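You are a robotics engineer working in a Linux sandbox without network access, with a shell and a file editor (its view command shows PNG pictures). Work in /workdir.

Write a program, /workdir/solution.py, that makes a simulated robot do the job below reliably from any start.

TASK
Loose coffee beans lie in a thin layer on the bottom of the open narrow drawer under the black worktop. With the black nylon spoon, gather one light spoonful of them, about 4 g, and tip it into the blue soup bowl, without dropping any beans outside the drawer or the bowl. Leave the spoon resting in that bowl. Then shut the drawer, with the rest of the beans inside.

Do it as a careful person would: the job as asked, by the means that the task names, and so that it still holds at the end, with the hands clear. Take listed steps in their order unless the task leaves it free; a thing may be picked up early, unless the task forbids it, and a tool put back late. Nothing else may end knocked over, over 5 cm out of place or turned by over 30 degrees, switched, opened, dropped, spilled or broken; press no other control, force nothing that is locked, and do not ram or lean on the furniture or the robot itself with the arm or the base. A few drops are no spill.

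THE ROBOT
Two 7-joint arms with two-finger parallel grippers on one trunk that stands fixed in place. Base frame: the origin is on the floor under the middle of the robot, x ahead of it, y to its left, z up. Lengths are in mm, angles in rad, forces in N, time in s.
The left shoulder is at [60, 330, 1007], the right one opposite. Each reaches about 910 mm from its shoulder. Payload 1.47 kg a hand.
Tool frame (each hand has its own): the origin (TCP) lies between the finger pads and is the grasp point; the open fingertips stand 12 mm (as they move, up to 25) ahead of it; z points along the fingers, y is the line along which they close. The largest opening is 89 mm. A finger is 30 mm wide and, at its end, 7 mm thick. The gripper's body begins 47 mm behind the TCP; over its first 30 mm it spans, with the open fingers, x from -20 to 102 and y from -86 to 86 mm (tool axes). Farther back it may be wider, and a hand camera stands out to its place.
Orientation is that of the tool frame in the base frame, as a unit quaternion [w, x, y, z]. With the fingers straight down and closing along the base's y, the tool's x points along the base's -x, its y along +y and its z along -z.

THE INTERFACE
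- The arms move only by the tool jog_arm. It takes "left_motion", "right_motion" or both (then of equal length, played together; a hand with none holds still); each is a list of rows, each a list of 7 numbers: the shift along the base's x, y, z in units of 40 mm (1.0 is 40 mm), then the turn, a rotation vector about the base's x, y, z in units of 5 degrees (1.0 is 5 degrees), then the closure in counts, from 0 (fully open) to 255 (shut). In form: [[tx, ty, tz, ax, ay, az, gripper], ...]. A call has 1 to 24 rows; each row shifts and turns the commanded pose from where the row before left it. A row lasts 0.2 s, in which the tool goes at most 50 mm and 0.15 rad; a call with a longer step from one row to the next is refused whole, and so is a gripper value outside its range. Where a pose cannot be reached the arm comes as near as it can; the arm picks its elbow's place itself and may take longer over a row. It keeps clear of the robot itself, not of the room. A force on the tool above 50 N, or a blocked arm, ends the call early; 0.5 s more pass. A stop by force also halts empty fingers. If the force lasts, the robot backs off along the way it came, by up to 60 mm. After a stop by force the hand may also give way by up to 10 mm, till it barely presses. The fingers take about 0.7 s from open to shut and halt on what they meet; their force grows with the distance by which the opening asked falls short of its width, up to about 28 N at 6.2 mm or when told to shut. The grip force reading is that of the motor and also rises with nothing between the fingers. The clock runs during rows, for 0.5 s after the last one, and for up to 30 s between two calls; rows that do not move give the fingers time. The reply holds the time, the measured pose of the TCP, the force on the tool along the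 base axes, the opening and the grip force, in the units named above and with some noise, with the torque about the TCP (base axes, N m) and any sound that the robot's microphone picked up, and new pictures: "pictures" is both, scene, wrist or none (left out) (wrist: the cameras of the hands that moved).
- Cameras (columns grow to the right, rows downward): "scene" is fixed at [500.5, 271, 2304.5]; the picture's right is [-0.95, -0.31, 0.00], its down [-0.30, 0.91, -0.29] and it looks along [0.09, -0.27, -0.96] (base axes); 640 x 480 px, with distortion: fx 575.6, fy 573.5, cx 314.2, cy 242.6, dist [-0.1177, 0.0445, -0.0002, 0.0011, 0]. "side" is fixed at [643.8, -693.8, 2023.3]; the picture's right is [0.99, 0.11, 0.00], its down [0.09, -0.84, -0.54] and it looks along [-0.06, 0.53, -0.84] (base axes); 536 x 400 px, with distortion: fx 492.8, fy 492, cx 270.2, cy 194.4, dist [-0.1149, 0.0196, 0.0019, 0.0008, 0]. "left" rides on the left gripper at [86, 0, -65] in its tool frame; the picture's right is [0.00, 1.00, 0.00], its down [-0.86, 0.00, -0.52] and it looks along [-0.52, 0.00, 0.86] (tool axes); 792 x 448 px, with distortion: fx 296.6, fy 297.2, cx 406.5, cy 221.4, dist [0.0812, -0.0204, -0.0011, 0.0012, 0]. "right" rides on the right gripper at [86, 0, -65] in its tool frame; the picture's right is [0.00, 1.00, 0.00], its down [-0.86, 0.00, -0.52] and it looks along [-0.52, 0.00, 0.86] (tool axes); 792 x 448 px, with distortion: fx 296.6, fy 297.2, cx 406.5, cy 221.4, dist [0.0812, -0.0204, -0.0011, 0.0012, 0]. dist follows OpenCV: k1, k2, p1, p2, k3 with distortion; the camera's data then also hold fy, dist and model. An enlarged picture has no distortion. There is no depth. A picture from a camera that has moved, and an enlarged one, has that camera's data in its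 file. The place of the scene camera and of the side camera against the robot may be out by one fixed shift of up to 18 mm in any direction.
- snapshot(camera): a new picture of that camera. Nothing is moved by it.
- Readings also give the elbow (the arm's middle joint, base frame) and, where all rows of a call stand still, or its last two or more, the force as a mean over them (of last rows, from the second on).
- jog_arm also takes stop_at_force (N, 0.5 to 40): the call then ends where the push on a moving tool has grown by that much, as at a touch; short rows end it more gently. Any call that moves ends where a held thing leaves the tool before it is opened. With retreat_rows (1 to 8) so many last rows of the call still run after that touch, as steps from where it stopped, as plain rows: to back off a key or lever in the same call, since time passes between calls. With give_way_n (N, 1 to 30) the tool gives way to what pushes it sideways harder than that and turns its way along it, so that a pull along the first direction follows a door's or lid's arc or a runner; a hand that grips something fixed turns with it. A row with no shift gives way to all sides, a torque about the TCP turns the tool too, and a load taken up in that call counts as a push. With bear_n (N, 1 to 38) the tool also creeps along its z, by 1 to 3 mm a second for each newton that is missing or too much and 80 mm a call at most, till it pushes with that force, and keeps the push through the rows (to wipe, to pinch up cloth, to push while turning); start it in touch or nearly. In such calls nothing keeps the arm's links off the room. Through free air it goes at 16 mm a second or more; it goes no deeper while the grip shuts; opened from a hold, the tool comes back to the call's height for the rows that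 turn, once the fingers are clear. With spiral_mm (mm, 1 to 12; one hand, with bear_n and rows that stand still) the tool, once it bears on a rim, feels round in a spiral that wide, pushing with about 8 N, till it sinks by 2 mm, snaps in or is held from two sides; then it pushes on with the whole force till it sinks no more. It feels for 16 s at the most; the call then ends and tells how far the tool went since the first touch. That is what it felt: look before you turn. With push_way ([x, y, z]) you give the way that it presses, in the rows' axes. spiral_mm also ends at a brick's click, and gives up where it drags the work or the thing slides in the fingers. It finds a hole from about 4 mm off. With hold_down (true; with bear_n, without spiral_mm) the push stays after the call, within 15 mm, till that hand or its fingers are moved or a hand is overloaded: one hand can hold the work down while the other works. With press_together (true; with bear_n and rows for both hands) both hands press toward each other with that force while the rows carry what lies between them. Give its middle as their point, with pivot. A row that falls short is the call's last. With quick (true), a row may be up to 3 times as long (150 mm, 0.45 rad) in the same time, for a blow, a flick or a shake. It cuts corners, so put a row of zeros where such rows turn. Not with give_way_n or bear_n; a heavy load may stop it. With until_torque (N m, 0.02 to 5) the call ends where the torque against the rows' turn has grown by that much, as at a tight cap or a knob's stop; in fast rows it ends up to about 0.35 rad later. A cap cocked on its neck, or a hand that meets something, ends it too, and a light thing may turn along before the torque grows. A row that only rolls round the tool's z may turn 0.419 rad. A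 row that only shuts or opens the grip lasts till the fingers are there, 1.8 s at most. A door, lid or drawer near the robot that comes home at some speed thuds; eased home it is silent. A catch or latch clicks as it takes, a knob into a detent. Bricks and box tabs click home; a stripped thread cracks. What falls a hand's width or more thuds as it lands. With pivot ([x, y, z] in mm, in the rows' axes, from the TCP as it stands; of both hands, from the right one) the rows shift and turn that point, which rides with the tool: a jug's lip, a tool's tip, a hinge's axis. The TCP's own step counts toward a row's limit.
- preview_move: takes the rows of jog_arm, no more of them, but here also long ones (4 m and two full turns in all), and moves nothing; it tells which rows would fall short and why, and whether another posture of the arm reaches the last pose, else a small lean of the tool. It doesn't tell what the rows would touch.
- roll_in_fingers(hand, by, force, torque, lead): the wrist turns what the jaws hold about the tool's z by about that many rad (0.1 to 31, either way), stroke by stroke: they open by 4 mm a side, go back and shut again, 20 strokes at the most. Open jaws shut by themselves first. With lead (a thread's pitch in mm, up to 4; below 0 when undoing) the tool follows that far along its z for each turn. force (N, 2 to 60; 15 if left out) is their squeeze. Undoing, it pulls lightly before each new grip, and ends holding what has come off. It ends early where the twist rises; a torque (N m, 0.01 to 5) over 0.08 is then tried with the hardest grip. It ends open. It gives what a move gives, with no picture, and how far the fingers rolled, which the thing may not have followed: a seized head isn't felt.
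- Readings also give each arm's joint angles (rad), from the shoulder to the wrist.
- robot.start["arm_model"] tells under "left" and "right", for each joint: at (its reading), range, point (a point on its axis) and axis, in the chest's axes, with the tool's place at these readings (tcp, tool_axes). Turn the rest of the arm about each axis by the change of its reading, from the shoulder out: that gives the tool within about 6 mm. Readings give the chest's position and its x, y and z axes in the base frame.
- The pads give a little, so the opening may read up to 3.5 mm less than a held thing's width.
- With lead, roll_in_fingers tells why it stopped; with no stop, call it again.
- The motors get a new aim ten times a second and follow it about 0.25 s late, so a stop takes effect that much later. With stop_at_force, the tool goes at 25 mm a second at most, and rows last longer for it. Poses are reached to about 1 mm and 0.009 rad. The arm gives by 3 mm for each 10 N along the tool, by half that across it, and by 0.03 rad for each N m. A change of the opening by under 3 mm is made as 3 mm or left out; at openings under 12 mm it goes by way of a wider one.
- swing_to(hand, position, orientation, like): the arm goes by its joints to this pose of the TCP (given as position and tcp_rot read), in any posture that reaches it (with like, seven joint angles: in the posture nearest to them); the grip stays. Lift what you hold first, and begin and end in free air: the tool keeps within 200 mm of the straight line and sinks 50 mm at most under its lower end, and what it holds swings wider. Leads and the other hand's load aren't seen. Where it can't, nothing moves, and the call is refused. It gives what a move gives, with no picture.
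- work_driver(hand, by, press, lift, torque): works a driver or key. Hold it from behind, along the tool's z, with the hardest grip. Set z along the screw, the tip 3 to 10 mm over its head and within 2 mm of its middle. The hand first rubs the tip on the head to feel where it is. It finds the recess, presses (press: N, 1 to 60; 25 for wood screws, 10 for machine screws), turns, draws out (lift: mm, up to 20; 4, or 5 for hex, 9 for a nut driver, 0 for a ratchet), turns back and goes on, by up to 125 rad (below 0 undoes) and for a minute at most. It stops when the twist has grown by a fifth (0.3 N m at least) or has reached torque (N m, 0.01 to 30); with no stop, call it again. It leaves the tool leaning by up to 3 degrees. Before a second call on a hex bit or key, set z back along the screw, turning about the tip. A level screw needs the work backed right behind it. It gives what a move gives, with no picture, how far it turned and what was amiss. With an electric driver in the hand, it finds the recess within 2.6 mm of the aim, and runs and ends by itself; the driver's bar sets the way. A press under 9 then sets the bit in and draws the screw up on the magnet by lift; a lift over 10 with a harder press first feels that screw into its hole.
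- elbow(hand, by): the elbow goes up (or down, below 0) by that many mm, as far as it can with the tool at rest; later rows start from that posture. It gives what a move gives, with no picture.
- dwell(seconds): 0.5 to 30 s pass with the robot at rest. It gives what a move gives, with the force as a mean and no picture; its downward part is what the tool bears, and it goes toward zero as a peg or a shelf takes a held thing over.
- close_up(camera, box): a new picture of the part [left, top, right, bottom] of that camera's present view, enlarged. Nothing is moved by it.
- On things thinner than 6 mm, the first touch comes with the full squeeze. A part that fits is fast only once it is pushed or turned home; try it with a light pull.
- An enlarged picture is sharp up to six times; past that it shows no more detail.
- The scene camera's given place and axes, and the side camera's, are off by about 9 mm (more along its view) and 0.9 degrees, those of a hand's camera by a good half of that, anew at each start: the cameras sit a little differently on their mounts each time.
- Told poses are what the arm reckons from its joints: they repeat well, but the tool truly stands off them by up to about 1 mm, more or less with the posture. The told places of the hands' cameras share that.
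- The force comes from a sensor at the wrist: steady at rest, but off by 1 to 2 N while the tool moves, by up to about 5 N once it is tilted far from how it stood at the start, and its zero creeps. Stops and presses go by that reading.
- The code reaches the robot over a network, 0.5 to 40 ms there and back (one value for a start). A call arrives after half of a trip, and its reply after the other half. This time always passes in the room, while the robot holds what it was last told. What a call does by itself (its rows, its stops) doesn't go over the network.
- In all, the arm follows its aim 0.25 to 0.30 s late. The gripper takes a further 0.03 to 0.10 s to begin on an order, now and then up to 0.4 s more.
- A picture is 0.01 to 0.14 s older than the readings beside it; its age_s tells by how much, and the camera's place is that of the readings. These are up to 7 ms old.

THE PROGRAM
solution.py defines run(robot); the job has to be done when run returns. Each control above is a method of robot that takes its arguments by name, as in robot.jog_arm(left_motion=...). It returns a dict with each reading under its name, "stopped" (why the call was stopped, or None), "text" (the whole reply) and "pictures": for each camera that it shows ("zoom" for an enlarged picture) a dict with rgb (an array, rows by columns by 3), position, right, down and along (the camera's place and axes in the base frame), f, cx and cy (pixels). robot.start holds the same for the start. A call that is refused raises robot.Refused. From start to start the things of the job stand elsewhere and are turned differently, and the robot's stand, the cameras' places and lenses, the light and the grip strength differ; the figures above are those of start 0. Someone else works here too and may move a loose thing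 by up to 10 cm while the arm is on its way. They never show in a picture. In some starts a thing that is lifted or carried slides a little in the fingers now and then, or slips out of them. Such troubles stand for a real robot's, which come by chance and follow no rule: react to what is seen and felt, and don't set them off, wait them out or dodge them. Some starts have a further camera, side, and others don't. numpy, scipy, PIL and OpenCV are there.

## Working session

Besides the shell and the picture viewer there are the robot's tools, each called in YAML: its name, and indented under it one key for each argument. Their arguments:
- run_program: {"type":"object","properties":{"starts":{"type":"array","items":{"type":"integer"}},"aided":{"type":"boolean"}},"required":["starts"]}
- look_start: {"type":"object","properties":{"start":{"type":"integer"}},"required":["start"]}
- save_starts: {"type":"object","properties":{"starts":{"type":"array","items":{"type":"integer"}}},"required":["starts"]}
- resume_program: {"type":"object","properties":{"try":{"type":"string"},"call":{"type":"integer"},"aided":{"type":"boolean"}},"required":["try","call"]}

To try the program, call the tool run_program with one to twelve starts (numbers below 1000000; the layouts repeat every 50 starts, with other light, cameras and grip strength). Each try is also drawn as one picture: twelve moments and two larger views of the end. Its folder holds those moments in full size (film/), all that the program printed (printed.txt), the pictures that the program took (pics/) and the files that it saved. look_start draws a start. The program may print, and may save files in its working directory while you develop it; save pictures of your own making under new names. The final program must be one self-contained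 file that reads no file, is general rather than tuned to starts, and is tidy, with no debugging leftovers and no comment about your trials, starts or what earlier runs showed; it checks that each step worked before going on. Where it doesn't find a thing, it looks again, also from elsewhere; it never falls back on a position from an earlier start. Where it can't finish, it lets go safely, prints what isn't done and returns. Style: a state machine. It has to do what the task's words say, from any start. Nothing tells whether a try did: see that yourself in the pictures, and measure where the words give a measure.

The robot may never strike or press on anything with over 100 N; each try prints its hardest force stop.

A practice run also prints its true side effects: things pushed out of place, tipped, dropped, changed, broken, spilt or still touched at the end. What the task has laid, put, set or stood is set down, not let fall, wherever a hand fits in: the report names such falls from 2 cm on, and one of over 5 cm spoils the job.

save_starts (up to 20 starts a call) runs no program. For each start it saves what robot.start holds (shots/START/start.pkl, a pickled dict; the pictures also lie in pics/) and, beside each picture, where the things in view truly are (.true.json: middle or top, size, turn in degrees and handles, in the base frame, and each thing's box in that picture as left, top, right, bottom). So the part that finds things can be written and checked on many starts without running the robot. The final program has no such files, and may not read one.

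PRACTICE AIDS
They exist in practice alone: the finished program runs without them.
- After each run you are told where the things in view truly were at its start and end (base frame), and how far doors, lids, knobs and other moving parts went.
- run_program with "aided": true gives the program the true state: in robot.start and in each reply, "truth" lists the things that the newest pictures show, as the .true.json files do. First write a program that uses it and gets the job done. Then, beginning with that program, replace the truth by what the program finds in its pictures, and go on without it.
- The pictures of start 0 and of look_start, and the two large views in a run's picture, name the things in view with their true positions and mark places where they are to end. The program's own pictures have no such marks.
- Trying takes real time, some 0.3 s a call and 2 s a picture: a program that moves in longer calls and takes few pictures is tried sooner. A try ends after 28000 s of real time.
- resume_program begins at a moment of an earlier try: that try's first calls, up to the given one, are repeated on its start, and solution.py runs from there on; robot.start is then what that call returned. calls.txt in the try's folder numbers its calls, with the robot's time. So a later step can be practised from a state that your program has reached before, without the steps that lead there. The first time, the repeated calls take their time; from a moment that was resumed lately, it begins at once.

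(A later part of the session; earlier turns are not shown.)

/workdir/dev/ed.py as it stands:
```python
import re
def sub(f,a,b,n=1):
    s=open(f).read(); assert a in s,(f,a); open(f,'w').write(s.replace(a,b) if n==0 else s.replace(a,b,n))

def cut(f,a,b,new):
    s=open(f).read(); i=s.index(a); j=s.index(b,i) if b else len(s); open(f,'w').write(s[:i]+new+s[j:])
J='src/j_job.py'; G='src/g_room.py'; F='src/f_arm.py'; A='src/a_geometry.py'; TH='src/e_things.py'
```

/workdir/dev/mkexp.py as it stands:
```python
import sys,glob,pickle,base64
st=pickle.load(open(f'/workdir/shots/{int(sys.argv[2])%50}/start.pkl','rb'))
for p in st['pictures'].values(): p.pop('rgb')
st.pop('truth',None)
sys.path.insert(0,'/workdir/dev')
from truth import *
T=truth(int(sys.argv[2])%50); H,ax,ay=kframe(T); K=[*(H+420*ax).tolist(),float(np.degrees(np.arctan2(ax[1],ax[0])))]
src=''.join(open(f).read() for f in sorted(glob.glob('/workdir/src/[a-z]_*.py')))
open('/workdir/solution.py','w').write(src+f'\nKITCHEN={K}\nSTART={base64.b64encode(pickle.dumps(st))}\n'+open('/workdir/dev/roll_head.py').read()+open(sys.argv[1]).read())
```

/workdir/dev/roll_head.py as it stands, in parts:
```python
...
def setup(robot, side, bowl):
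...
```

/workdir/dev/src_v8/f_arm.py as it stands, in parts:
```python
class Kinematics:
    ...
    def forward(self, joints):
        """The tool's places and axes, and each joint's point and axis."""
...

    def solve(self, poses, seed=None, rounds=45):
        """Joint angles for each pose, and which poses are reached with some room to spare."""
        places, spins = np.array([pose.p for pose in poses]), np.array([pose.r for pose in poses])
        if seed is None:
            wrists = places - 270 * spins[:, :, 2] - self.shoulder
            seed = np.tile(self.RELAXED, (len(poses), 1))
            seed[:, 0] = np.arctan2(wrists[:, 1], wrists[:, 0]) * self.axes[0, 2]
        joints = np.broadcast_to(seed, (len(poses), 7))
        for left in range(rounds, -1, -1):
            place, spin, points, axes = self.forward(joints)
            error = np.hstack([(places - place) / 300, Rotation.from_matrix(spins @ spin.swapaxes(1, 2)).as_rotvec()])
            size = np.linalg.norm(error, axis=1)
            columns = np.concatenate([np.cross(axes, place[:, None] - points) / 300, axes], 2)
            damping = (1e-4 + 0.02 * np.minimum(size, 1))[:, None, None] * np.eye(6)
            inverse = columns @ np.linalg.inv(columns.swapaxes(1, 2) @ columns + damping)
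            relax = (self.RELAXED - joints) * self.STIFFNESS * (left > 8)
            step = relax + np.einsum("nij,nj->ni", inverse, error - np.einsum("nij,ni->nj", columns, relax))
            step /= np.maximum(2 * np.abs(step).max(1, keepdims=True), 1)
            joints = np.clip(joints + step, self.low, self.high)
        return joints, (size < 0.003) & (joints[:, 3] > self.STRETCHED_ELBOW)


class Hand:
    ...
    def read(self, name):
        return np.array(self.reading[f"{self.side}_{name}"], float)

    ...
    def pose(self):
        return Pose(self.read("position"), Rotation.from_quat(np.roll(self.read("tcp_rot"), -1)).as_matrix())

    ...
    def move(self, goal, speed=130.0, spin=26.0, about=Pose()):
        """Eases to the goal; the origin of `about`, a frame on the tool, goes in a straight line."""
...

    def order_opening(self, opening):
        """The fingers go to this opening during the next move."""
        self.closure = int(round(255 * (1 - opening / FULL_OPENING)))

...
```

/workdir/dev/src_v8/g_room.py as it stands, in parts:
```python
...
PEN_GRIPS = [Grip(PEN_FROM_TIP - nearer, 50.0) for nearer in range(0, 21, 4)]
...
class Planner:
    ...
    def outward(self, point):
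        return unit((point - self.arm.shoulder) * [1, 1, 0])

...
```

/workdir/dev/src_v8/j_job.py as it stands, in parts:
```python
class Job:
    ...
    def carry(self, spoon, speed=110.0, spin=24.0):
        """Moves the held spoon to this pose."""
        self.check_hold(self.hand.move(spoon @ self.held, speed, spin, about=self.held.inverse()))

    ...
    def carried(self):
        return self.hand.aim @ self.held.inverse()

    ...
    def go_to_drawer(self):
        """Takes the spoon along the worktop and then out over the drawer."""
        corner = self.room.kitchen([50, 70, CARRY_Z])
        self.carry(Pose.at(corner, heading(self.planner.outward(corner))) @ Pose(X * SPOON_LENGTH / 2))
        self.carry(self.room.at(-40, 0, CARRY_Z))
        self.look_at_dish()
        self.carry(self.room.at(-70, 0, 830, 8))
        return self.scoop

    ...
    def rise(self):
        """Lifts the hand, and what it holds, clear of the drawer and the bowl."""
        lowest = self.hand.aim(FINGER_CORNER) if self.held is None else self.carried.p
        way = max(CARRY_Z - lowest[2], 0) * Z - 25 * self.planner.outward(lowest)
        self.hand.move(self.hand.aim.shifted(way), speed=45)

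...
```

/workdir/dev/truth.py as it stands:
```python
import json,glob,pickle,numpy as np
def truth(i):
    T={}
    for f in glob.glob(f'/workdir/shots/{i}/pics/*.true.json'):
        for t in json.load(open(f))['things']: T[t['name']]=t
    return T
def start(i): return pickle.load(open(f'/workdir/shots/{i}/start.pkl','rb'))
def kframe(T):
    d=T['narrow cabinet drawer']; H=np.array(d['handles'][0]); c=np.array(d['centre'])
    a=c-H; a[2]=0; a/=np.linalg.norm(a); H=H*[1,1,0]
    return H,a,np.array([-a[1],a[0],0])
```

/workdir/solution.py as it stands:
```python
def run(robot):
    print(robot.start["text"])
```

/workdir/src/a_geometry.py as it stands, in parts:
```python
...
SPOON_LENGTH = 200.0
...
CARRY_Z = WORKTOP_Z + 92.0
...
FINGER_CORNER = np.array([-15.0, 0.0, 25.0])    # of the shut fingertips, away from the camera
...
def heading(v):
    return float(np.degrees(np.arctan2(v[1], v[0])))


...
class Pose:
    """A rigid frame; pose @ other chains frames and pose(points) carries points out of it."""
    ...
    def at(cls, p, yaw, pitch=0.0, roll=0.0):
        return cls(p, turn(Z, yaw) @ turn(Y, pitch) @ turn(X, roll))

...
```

View /workdir/runs/096_start279840/film.png

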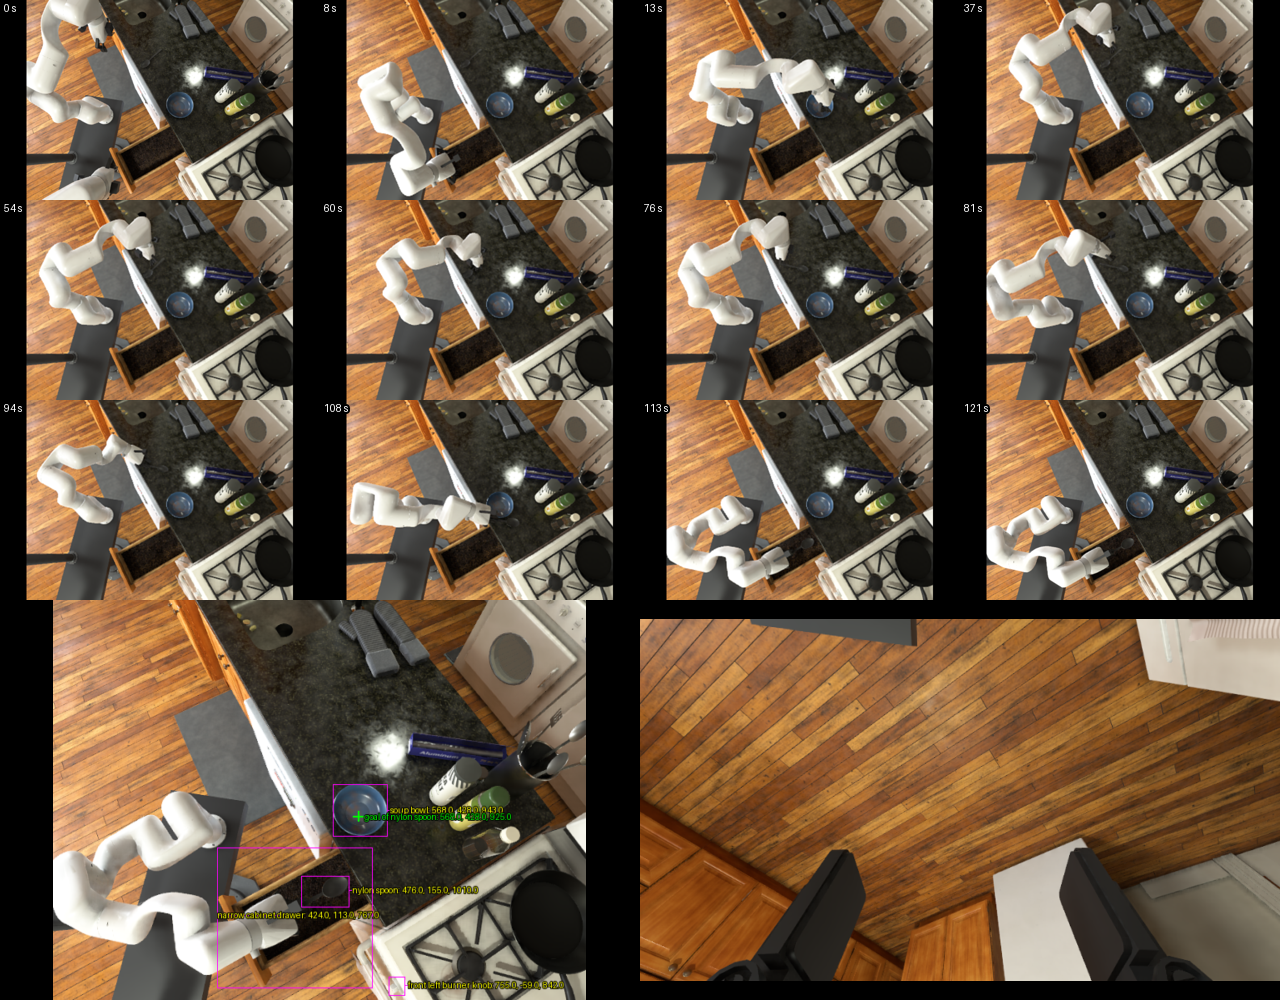

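resume_program:
  try: "runs/096_start279840"
  call: 64

```text
start 279840: the program ran to its end; ended at 112 s after 0 calls; force stops 0; side effects: pan spoon is still touched; picture: runs/097_start279840/film.png
truly, at the start (base frame, mm): nylon spoon middle [342.0, 747.0, 919.0], turned 147.0 degrees; narrow cabinet drawer middle [424.0, 113.0, 767.0], slid to 420.0 (shut 0.0, open 430.0); soup bowl middle [568.0, 428.0, 943.0], turned -8.0 degrees
truly, at the end (base frame, mm): nylon spoon middle [476.0, 155.0, 1010.0], turned -52.0 degrees; narrow cabinet drawer middle [424.0, 113.0, 767.0], slid to 420.0 (shut 0.0, open 430.0); soup bowl middle [568.0, 428.0, 943.0], turned -8.0 degrees; dishwasher start button middle [432.0, 387.0, 805.0], slid to -0.0 (shut 0.0, open 2.0); dishwasher dry button middle [411.0, 413.0, 805.0], slid to -0.0 (shut 0.0, open 2.0); dishwasher cycle button middle [392.0, 437.0, 812.0], slid to -0.0 (shut 0.0, open 2.0); front left burner knob middle [755.0, -59.0, 842.0], turned to 0.0 degrees (shut 0.0, open 200.0)
truly, parts that move: narrow cabinet drawer slides from 0 (shut) to 430 (open) mm: 420 at the start, 420 to 420 on the way, 420 at the end; dishwasher cycle button slides from 0 (shut) to 2 (open) mm: -0 at the start, -0 to -0 on the way, -0 at the end; dishwasher dry button slides from 0 (shut) to 2 (open) mm: -0 at the start, -0 to -0 on the way, -0 at the end; dishwasher start button slides from 0 (shut) to 2 (open) mm: -0 at the start, -0 to -0 on the way, -0 at the end; front left burner knob turns from 0 (shut) to 200 (open) degrees: 0 at the start, 0 to 0 on the way, 0 at the end; foil box lid turns from 0 (shut) to 130 (open) degrees: 58 at the start, 58 to 58 on the way, 58 at the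 end; sign slider slides from 0 (shut) to 88 (open) mm: -0 at the start, -0 to -0 on the way, -0 at the end
t: 112.4
left_position: [439.2, 126.8, 1037.2]
left_tcp_rot: [-0.129, 0.869, 0.296, 0.375]
left_contact_force: [1.3, 0.9, -0.8]
left_torque: [-0.09, 0.1, -0.02]
left_opening: 12.7
left_grasp_force: 24.4
left_joint angles: [-0.82, -1.403, 1.176, 2.295, 0.682, 1.086, 0.696]
left_elbow: [-99.0, 88.0, 1075.9]
left hand out of reach, approached as far as the arm can: row 1 (row 1: the arm would meet the robot's body; short by 5.0 mm and 0.0 rad)
right_position: [281.1, -539.2, 1264.6]
right_tcp_rot: [-0.002, 0.674, 0.738, -0.002]
right_contact_force: [0.4, -0.3, -0.2]
right_torque: [0.04, 0.05, -0.01]
right_opening: 88.8
right_grasp_force: 0.0
right_joint angles: [-0.155, -0.389, -0.374, 1.492, -0.157, 2.016, -2.232]
right_elbow: [-8.0, -339.0, 1297.1]
left joints allow a turn about the tool's z of: [0.0, 0.0]
chest position: [-0.0, -0.1, 1006.8]
chest axes: [[1.0, 0.0, 0.0], [0.0, 1.0, 0.0], [0.0, 0.0, 1.0]]
```

```bash
cd /workdir && cp dev/final_v8.py solution.py && echo restored
```

```text
restored
```

```bash
cd /workdir && python3 - <<'E'
exec(open('dev/ed.py').read())
sub(F,'''    def order_opening(self, opening):
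''','''    def raise_elbow(self):
        """Brings the elbow back up, away from the trunk, if it has sunk during a long move."""
        relaxed, reached = self.arm.solve([self.aim])
        sunk = self.arm.elbows(relaxed)[0, 2] - self.read("elbow")[2]
        if reached[0] and sunk > 60:
            self.reading = self.robot.elbow(hand=self.side, by=float(sunk))

    def order_opening(self, opening):
''')
sub(F,'''    def solve(self, poses, seed=None, rounds=45):
''','''    def elbows(self, joints):
        return self.forward(joints)[2][:, 3]

    def solve(self, poses, seed=None, rounds=45):
''')
sub(J,'''        self.carry(Pose.at(corner, heading(self.planner.outward(corner))) @ Pose(X * SPOON_LENGTH / 2))
        self.carry(self.room.at(-40, 0, CARRY_Z))
''','''        over_corner = Pose.at(corner, heading(self.planner.outward(corner))) @ Pose(X * SPOON_LENGTH / 2)
        for spoon in (over_corner, self.room.at(-40, 0, CARRY_Z)):
            self.carry(spoon)
            self.hand.raise_elbow()
''')
sub(J,'''        lowest = self.hand.aim(FINGER_CORNER) if self.held is None else self.carried.p
''','''        self.hand.raise_elbow()
        lowest = self.hand.aim(FINGER_CORNER) if self.held is None else self.carried.p
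''')
E
cat > dev/k1.py <<'E'
def run(robot):
    job,pic=setup(robot,'left',(568,428)); hand=job.hand; job.held=PEN_GRIPS[0].held
    job.room.kitchen=Pose.at(KITCHEN[:3],KITCHEN[3])
    def show(n):
        q,ok=hand.arm.solve([hand.aim]); print(n,hand.read('elbow'),hand.arm.elbows(hand.read('joint angles')[None]).round(),'relaxed',hand.arm.elbows(q).round(),ok,hand.read('joint angles'),(hand.pose.p-hand.aim.p).round(1),hand.reading['stopped'],hand.reading['t'])
    show('stuck'); hand.raise_elbow(); show('raised'); print([l for l in hand.reading['text'].split('\n') if not l.startswith(('left_','right_','chest'))])
    job.rise(); show('risen')
    job.carry(job.room.at(-70, 0, 830, 8)); show('down')
E
python3 dev/mkexp.py dev/k1.py 279840
```

```text
(no output)
```

resume_program:
  try: "runs/096_start279840"
  call: 64

```text
start 279840: the program crashed; ended at 118 s after 6 calls; force stops 0; side effects: pan spoon is still touched; picture: runs/098_start279840/film.png
truly, at the start (base frame, mm): nylon spoon middle [342.0, 747.0, 919.0], turned 147.0 degrees; narrow cabinet drawer middle [424.0, 113.0, 767.0], slid to 420.0 (shut 0.0, open 430.0); soup bowl middle [568.0, 428.0, 943.0], turned -8.0 degrees
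truly, at the end (base frame, mm): nylon spoon middle [476.0, 155.0, 1010.0], turned -52.0 degrees; narrow cabinet drawer middle [424.0, 113.0, 767.0], slid to 420.0 (shut 0.0, open 430.0); soup bowl middle [568.0, 428.0, 943.0], turned -8.0 degrees; dishwasher start button middle [432.0, 387.0, 805.0], slid to -0.0 (shut 0.0, open 2.0); dishwasher dry button middle [411.0, 413.0, 805.0], slid to -0.0 (shut 0.0, open 2.0); dishwasher cycle button middle [392.0, 437.0, 812.0], slid to -0.0 (shut 0.0, open 2.0); front left burner knob middle [755.0, -59.0, 842.0], turned to 0.0 degrees (shut 0.0, open 200.0)
truly, parts that move: narrow cabinet drawer slides from 0 (shut) to 430 (open) mm: 420 at the start, 420 to 420 on the way, 420 at the end; dishwasher start button slides from 0 (shut) to 2 (open) mm: -0 at the start, -0 to -0 on the way, -0 at the end; dishwasher dry button slides from 0 (shut) to 2 (open) mm: -0 at the start, -0 to -0 on the way, -0 at the end; dishwasher cycle button slides from 0 (shut) to 2 (open) mm: -0 at the start, -0 to -0 on the way, -0 at the end; front left burner knob turns from 0 (shut) to 200 (open) degrees: 0 at the start, 0 to 0 on the way, 0 at the end
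[ -18.0962954  -212.89526932   43.64918769]
stuck [ -99.    88.  1075.9] [[ -99.   88. 1076.]] relaxed [[  35.  337. 1303.]] [ True] [-0.82  -1.403  1.176  2.295  0.682  1.086  0.696] [0. 0. 0.] None 113.4
raised [ -99.    88.  1075.9] [[ -99.   88. 1076.]] relaxed [[  35.  337. 1303.]] [ True] [-0.82  -1.403  1.176  2.295  0.682  1.086  0.696] [0. 0. 0.] None 114.3
['t: 114.3', 'left hand out of reach, approached as far as the arm can: row 1']
risen [ -99.    88.  1075.9] [[ -99.   88. 1076.]] relaxed [[  35.  337. 1303.]] [ True] [-0.82  -1.403  1.176  2.295  0.682  1.086  0.696] [0. 0. 0.] None 115.8
Traceback (most recent call last):
  File "solution.py", line 1606, in run
    job.carry(job.room.at(-70, 0, 830, 8)); show('down')
    ~~~~~~~~~^^^^^^^^^^^^^^^^^^^^^^^^^^^^^
  File "solution.py", line 1247, in carry
    self.check_hold(self.hand.move(spoon @ self.held, speed, spin, about=self.held.inverse()))
    ~~~~~~~~~~~~~~~^^^^^^^^^^^^^^^^^^^^^^^^^^^^^^^^^^^^^^^^^^^^^^^^^^^^^^^^^^^^^^^^^^^^^^^^^^^
  File "solution.py", line 1255, in check_hold
    raise Trouble(stopped)
<run_path>.Trouble: the arm fell short
```

```bash
cd /workdir && python3 dev/build.py
```

```text
1552 lines
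```

```bash
cd /workdir && ls && ls dev src runs | head -150 && wc -l src/* && cat dev/k1.py dev/mkexp.py dev/roll_head.py
```

```text
dev
pics
runs
shots
solution.py
src
start0
summ.py
dev:
after.py
arms.py
base.py
bowls.py
build.py
chk.sh
count.py
crop.py
e1.py
e10.py
e2.py
e3.py
e4.py
e5.py
e6.py
e7.py
e8.py
e9.py
ed.py
fin.py
final_049.py
final_v6.py
final_v7.py
final_v8.py
g_room_with_rake.py
heapdata.py
heaps.py
hv.py
insp.py
j1.py
k1.py
kin.py
lg.sh
loads.py
m1.py
m2.py
m3.py
m4.py
mkexp.py
mkj.py
mkprobe.py
mont.py
off.py
patch.py
probe_spot.py
r1.py
r2.py
r3.py
r4.py
r5.py
r6.py
r7.py
r8.py
r9.py
rect.py
roll_head.py
s6.py
seq.py
spot.py
src_v1
src_v2
src_v3
src_v4
src_v5
src_v6
src_v7
src_v8
st.py
stray.py
t1.py
t2.py
t3.py
t4.py
t5.py
t6.py
t7.py
t8.py
t9.py
tail.py
thin.py
truth.py
x1.py
x2.py
x3.py
x4.py
x5.py
x6.py
x7.py
x8.py
x9.py
xs.py

runs:
002_start0
003_start6
004_start6
005_start6
006_start6
007_start6
008_start6
009_start6
010_start6
011_start6
012_start0
012_start1
012_start11
012_start12
012_start13
012_start15
012_start16
012_start19
012_start2
012_start5
012_start8
012_start9
014_start12
015_start12
015_start6
016_start0
016_start1
016_start12
016_start13
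016_start2
016_start3
016_start4
016_start5
016_start6
016_start8
018_start6
019_start4
020_start54
020_start57
021_start53
021_start56
021_start61
022_start107
022_start109
022_start110
022_start111
023_start100
023_start101
023_start102
023_start103
023_start104
023_start105
023_start114
023_start115
023_start116
023_start117
  123 src/a_geometry.py
   84 src/b_view.py
   59 src/c_drawer.py
   50 src/d_calib.py
  197 src/e_things.py
  168 src/f_arm.py
  255 src/g_room.py
  616 src/j_job.py
 1552 total
def run(robot):
    job,pic=setup(robot,'left',(568,428)); hand=job.hand; job.held=PEN_GRIPS[0].held
    job.room.kitchen=Pose.at(KITCHEN[:3],KITCHEN[3])
    def show(n):
        q,ok=hand.arm.solve([hand.aim]); print(n,hand.read('elbow'),hand.arm.elbows(hand.read('joint angles')[None]).round(),'relaxed',hand.arm.elbows(q).round(),ok,hand.read('joint angles'),(hand.pose.p-hand.aim.p).round(1),hand.reading['stopped'],hand.reading['t'])
    show('stuck'); hand.raise_elbow(); show('raised'); print([l for l in hand.reading['text'].split('\n') if not l.startswith(('left_','right_','chest'))])
    job.rise(); show('risen')
    job.carry(job.room.at(-70, 0, 830, 8)); show('down')
import sys,glob,pickle,base64
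st=pickle.load(open(f'/workdir/shots/{int(sys.argv[2])%50}/start.pkl','rb'))
for p in st['pictures'].values(): p.pop('rgb')
st.pop('truth',None)
sys.path.insert(0,'/workdir/dev')
from truth import *
T=truth(int(sys.argv[2])%50); H,ax,ay=kframe(T); K=[*(H+420*ax).tolist(),float(np.degrees(np.arctan2(ax[1],ax[0])))]
src=''.join(open(f).read() for f in sorted(glob.glob('/workdir/src/[a-z]_*.py')))
open('/workdir/solution.py','w').write(src+f'\nKITCHEN={K}\nSTART={base64.b64encode(pickle.dumps(st))}\n'+open('/workdir/dev/roll_head.py').read()+open(sys.argv[1]).read())

import pickle, base64
def setup(robot, side, bowl):
    st=pickle.loads(base64.b64decode(START))
    class R:
        Refused=robot.Refused
        def __getattr__(s,k): return getattr(robot,k)
    r=R(); r.start={**st,**{k:v for k,v in robot.start.items() if k!='pictures'}}
    d=robot.dwell(seconds=0.5); r.start.update({k:v for k,v in d.items() if k!='pictures'})
    job=Job(r)
    if side=='left':
        job.hand,job.other_hand=job.other_hand,job.hand; job.planner,job.other_planner=job.other_planner,job.planner
    job.room.bowl=np.array([*bowl,BOWL_RIM_Z])
    tool=job.hand.aim; job.hand.closure=255
    job.held=min((g.held for g in PEN_GRIPS),key=lambda h:np.linalg.norm((tool@h.inverse()).p-job.at_bowl(5,BOWL_RIM_Z-6,16).p))
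    print((tool@job.held.inverse()).p-job.at_bowl(5,BOWL_RIM_Z-6,16).p)
    def pic(name):
        p=robot.close_up(camera=side,box=[300,0,510,130])["pictures"]["zoom"]
        pic.n+=1; cv2.imwrite(f"x{pic.n:02d}_{name}.png",np.asarray(p["rgb"])[...,::-1])
    pic.n=0
    return job,pic
def fixed(robot,name,P,half,label,pic):
    if name not in fixed.c: fixed.c[name]=robot.snapshot(camera=name)["pictures"][name]
    v=View(fixed.c[name]); u,w=v.pixels(np.array(P,float)); h=half*v.focal[0]/np.linalg.norm(v.camera.p-P)
    p=robot.close_up(camera=name,box=[int(u-h),int(w-h*.62),int(u+h),int(w+h*.62)])["pictures"]["zoom"]
    pic.n+=1; cv2.imwrite(f"x{pic.n:02d}_{label}.png",np.asarray(p["rgb"])[...,::-1])
fixed.c={}
def inspect(job,robot):
    job.room.kitchen=Pose.at(KITCHEN[:3],KITCHEN[3])
    hand=job.hand
    outward=job.planner.outward(job.room.bowl)
    for back in (0,40,80,120,160):
        g=job.at_bowl(-back,BOWL_RIM_Z+110,25)
        if hand.can_follow([hand.aim.shifted(40*Z),g@job.held]): break
    job.carry(job.carried.shifted(40*Z-10*outward),25)
    robot.close_up(camera=hand.side,box=[250,0,560,190])
    job.carry(g); hand.look()
    for name in ('scene','side'):
        try: v=View(robot.snapshot(camera=name)["pictures"][name])
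        except robot.Refused: continue
        for x,y in ((150,0),(150,330)):
            P=job.worktop(x,y); u,w=v.pixels(P); h=240*v.focal[0]/np.linalg.norm(v.camera.p-P)
            robot.close_up(camera=name,box=[int(u-h),int(w-h*.75),int(u+h),int(w+h*.75)])
```

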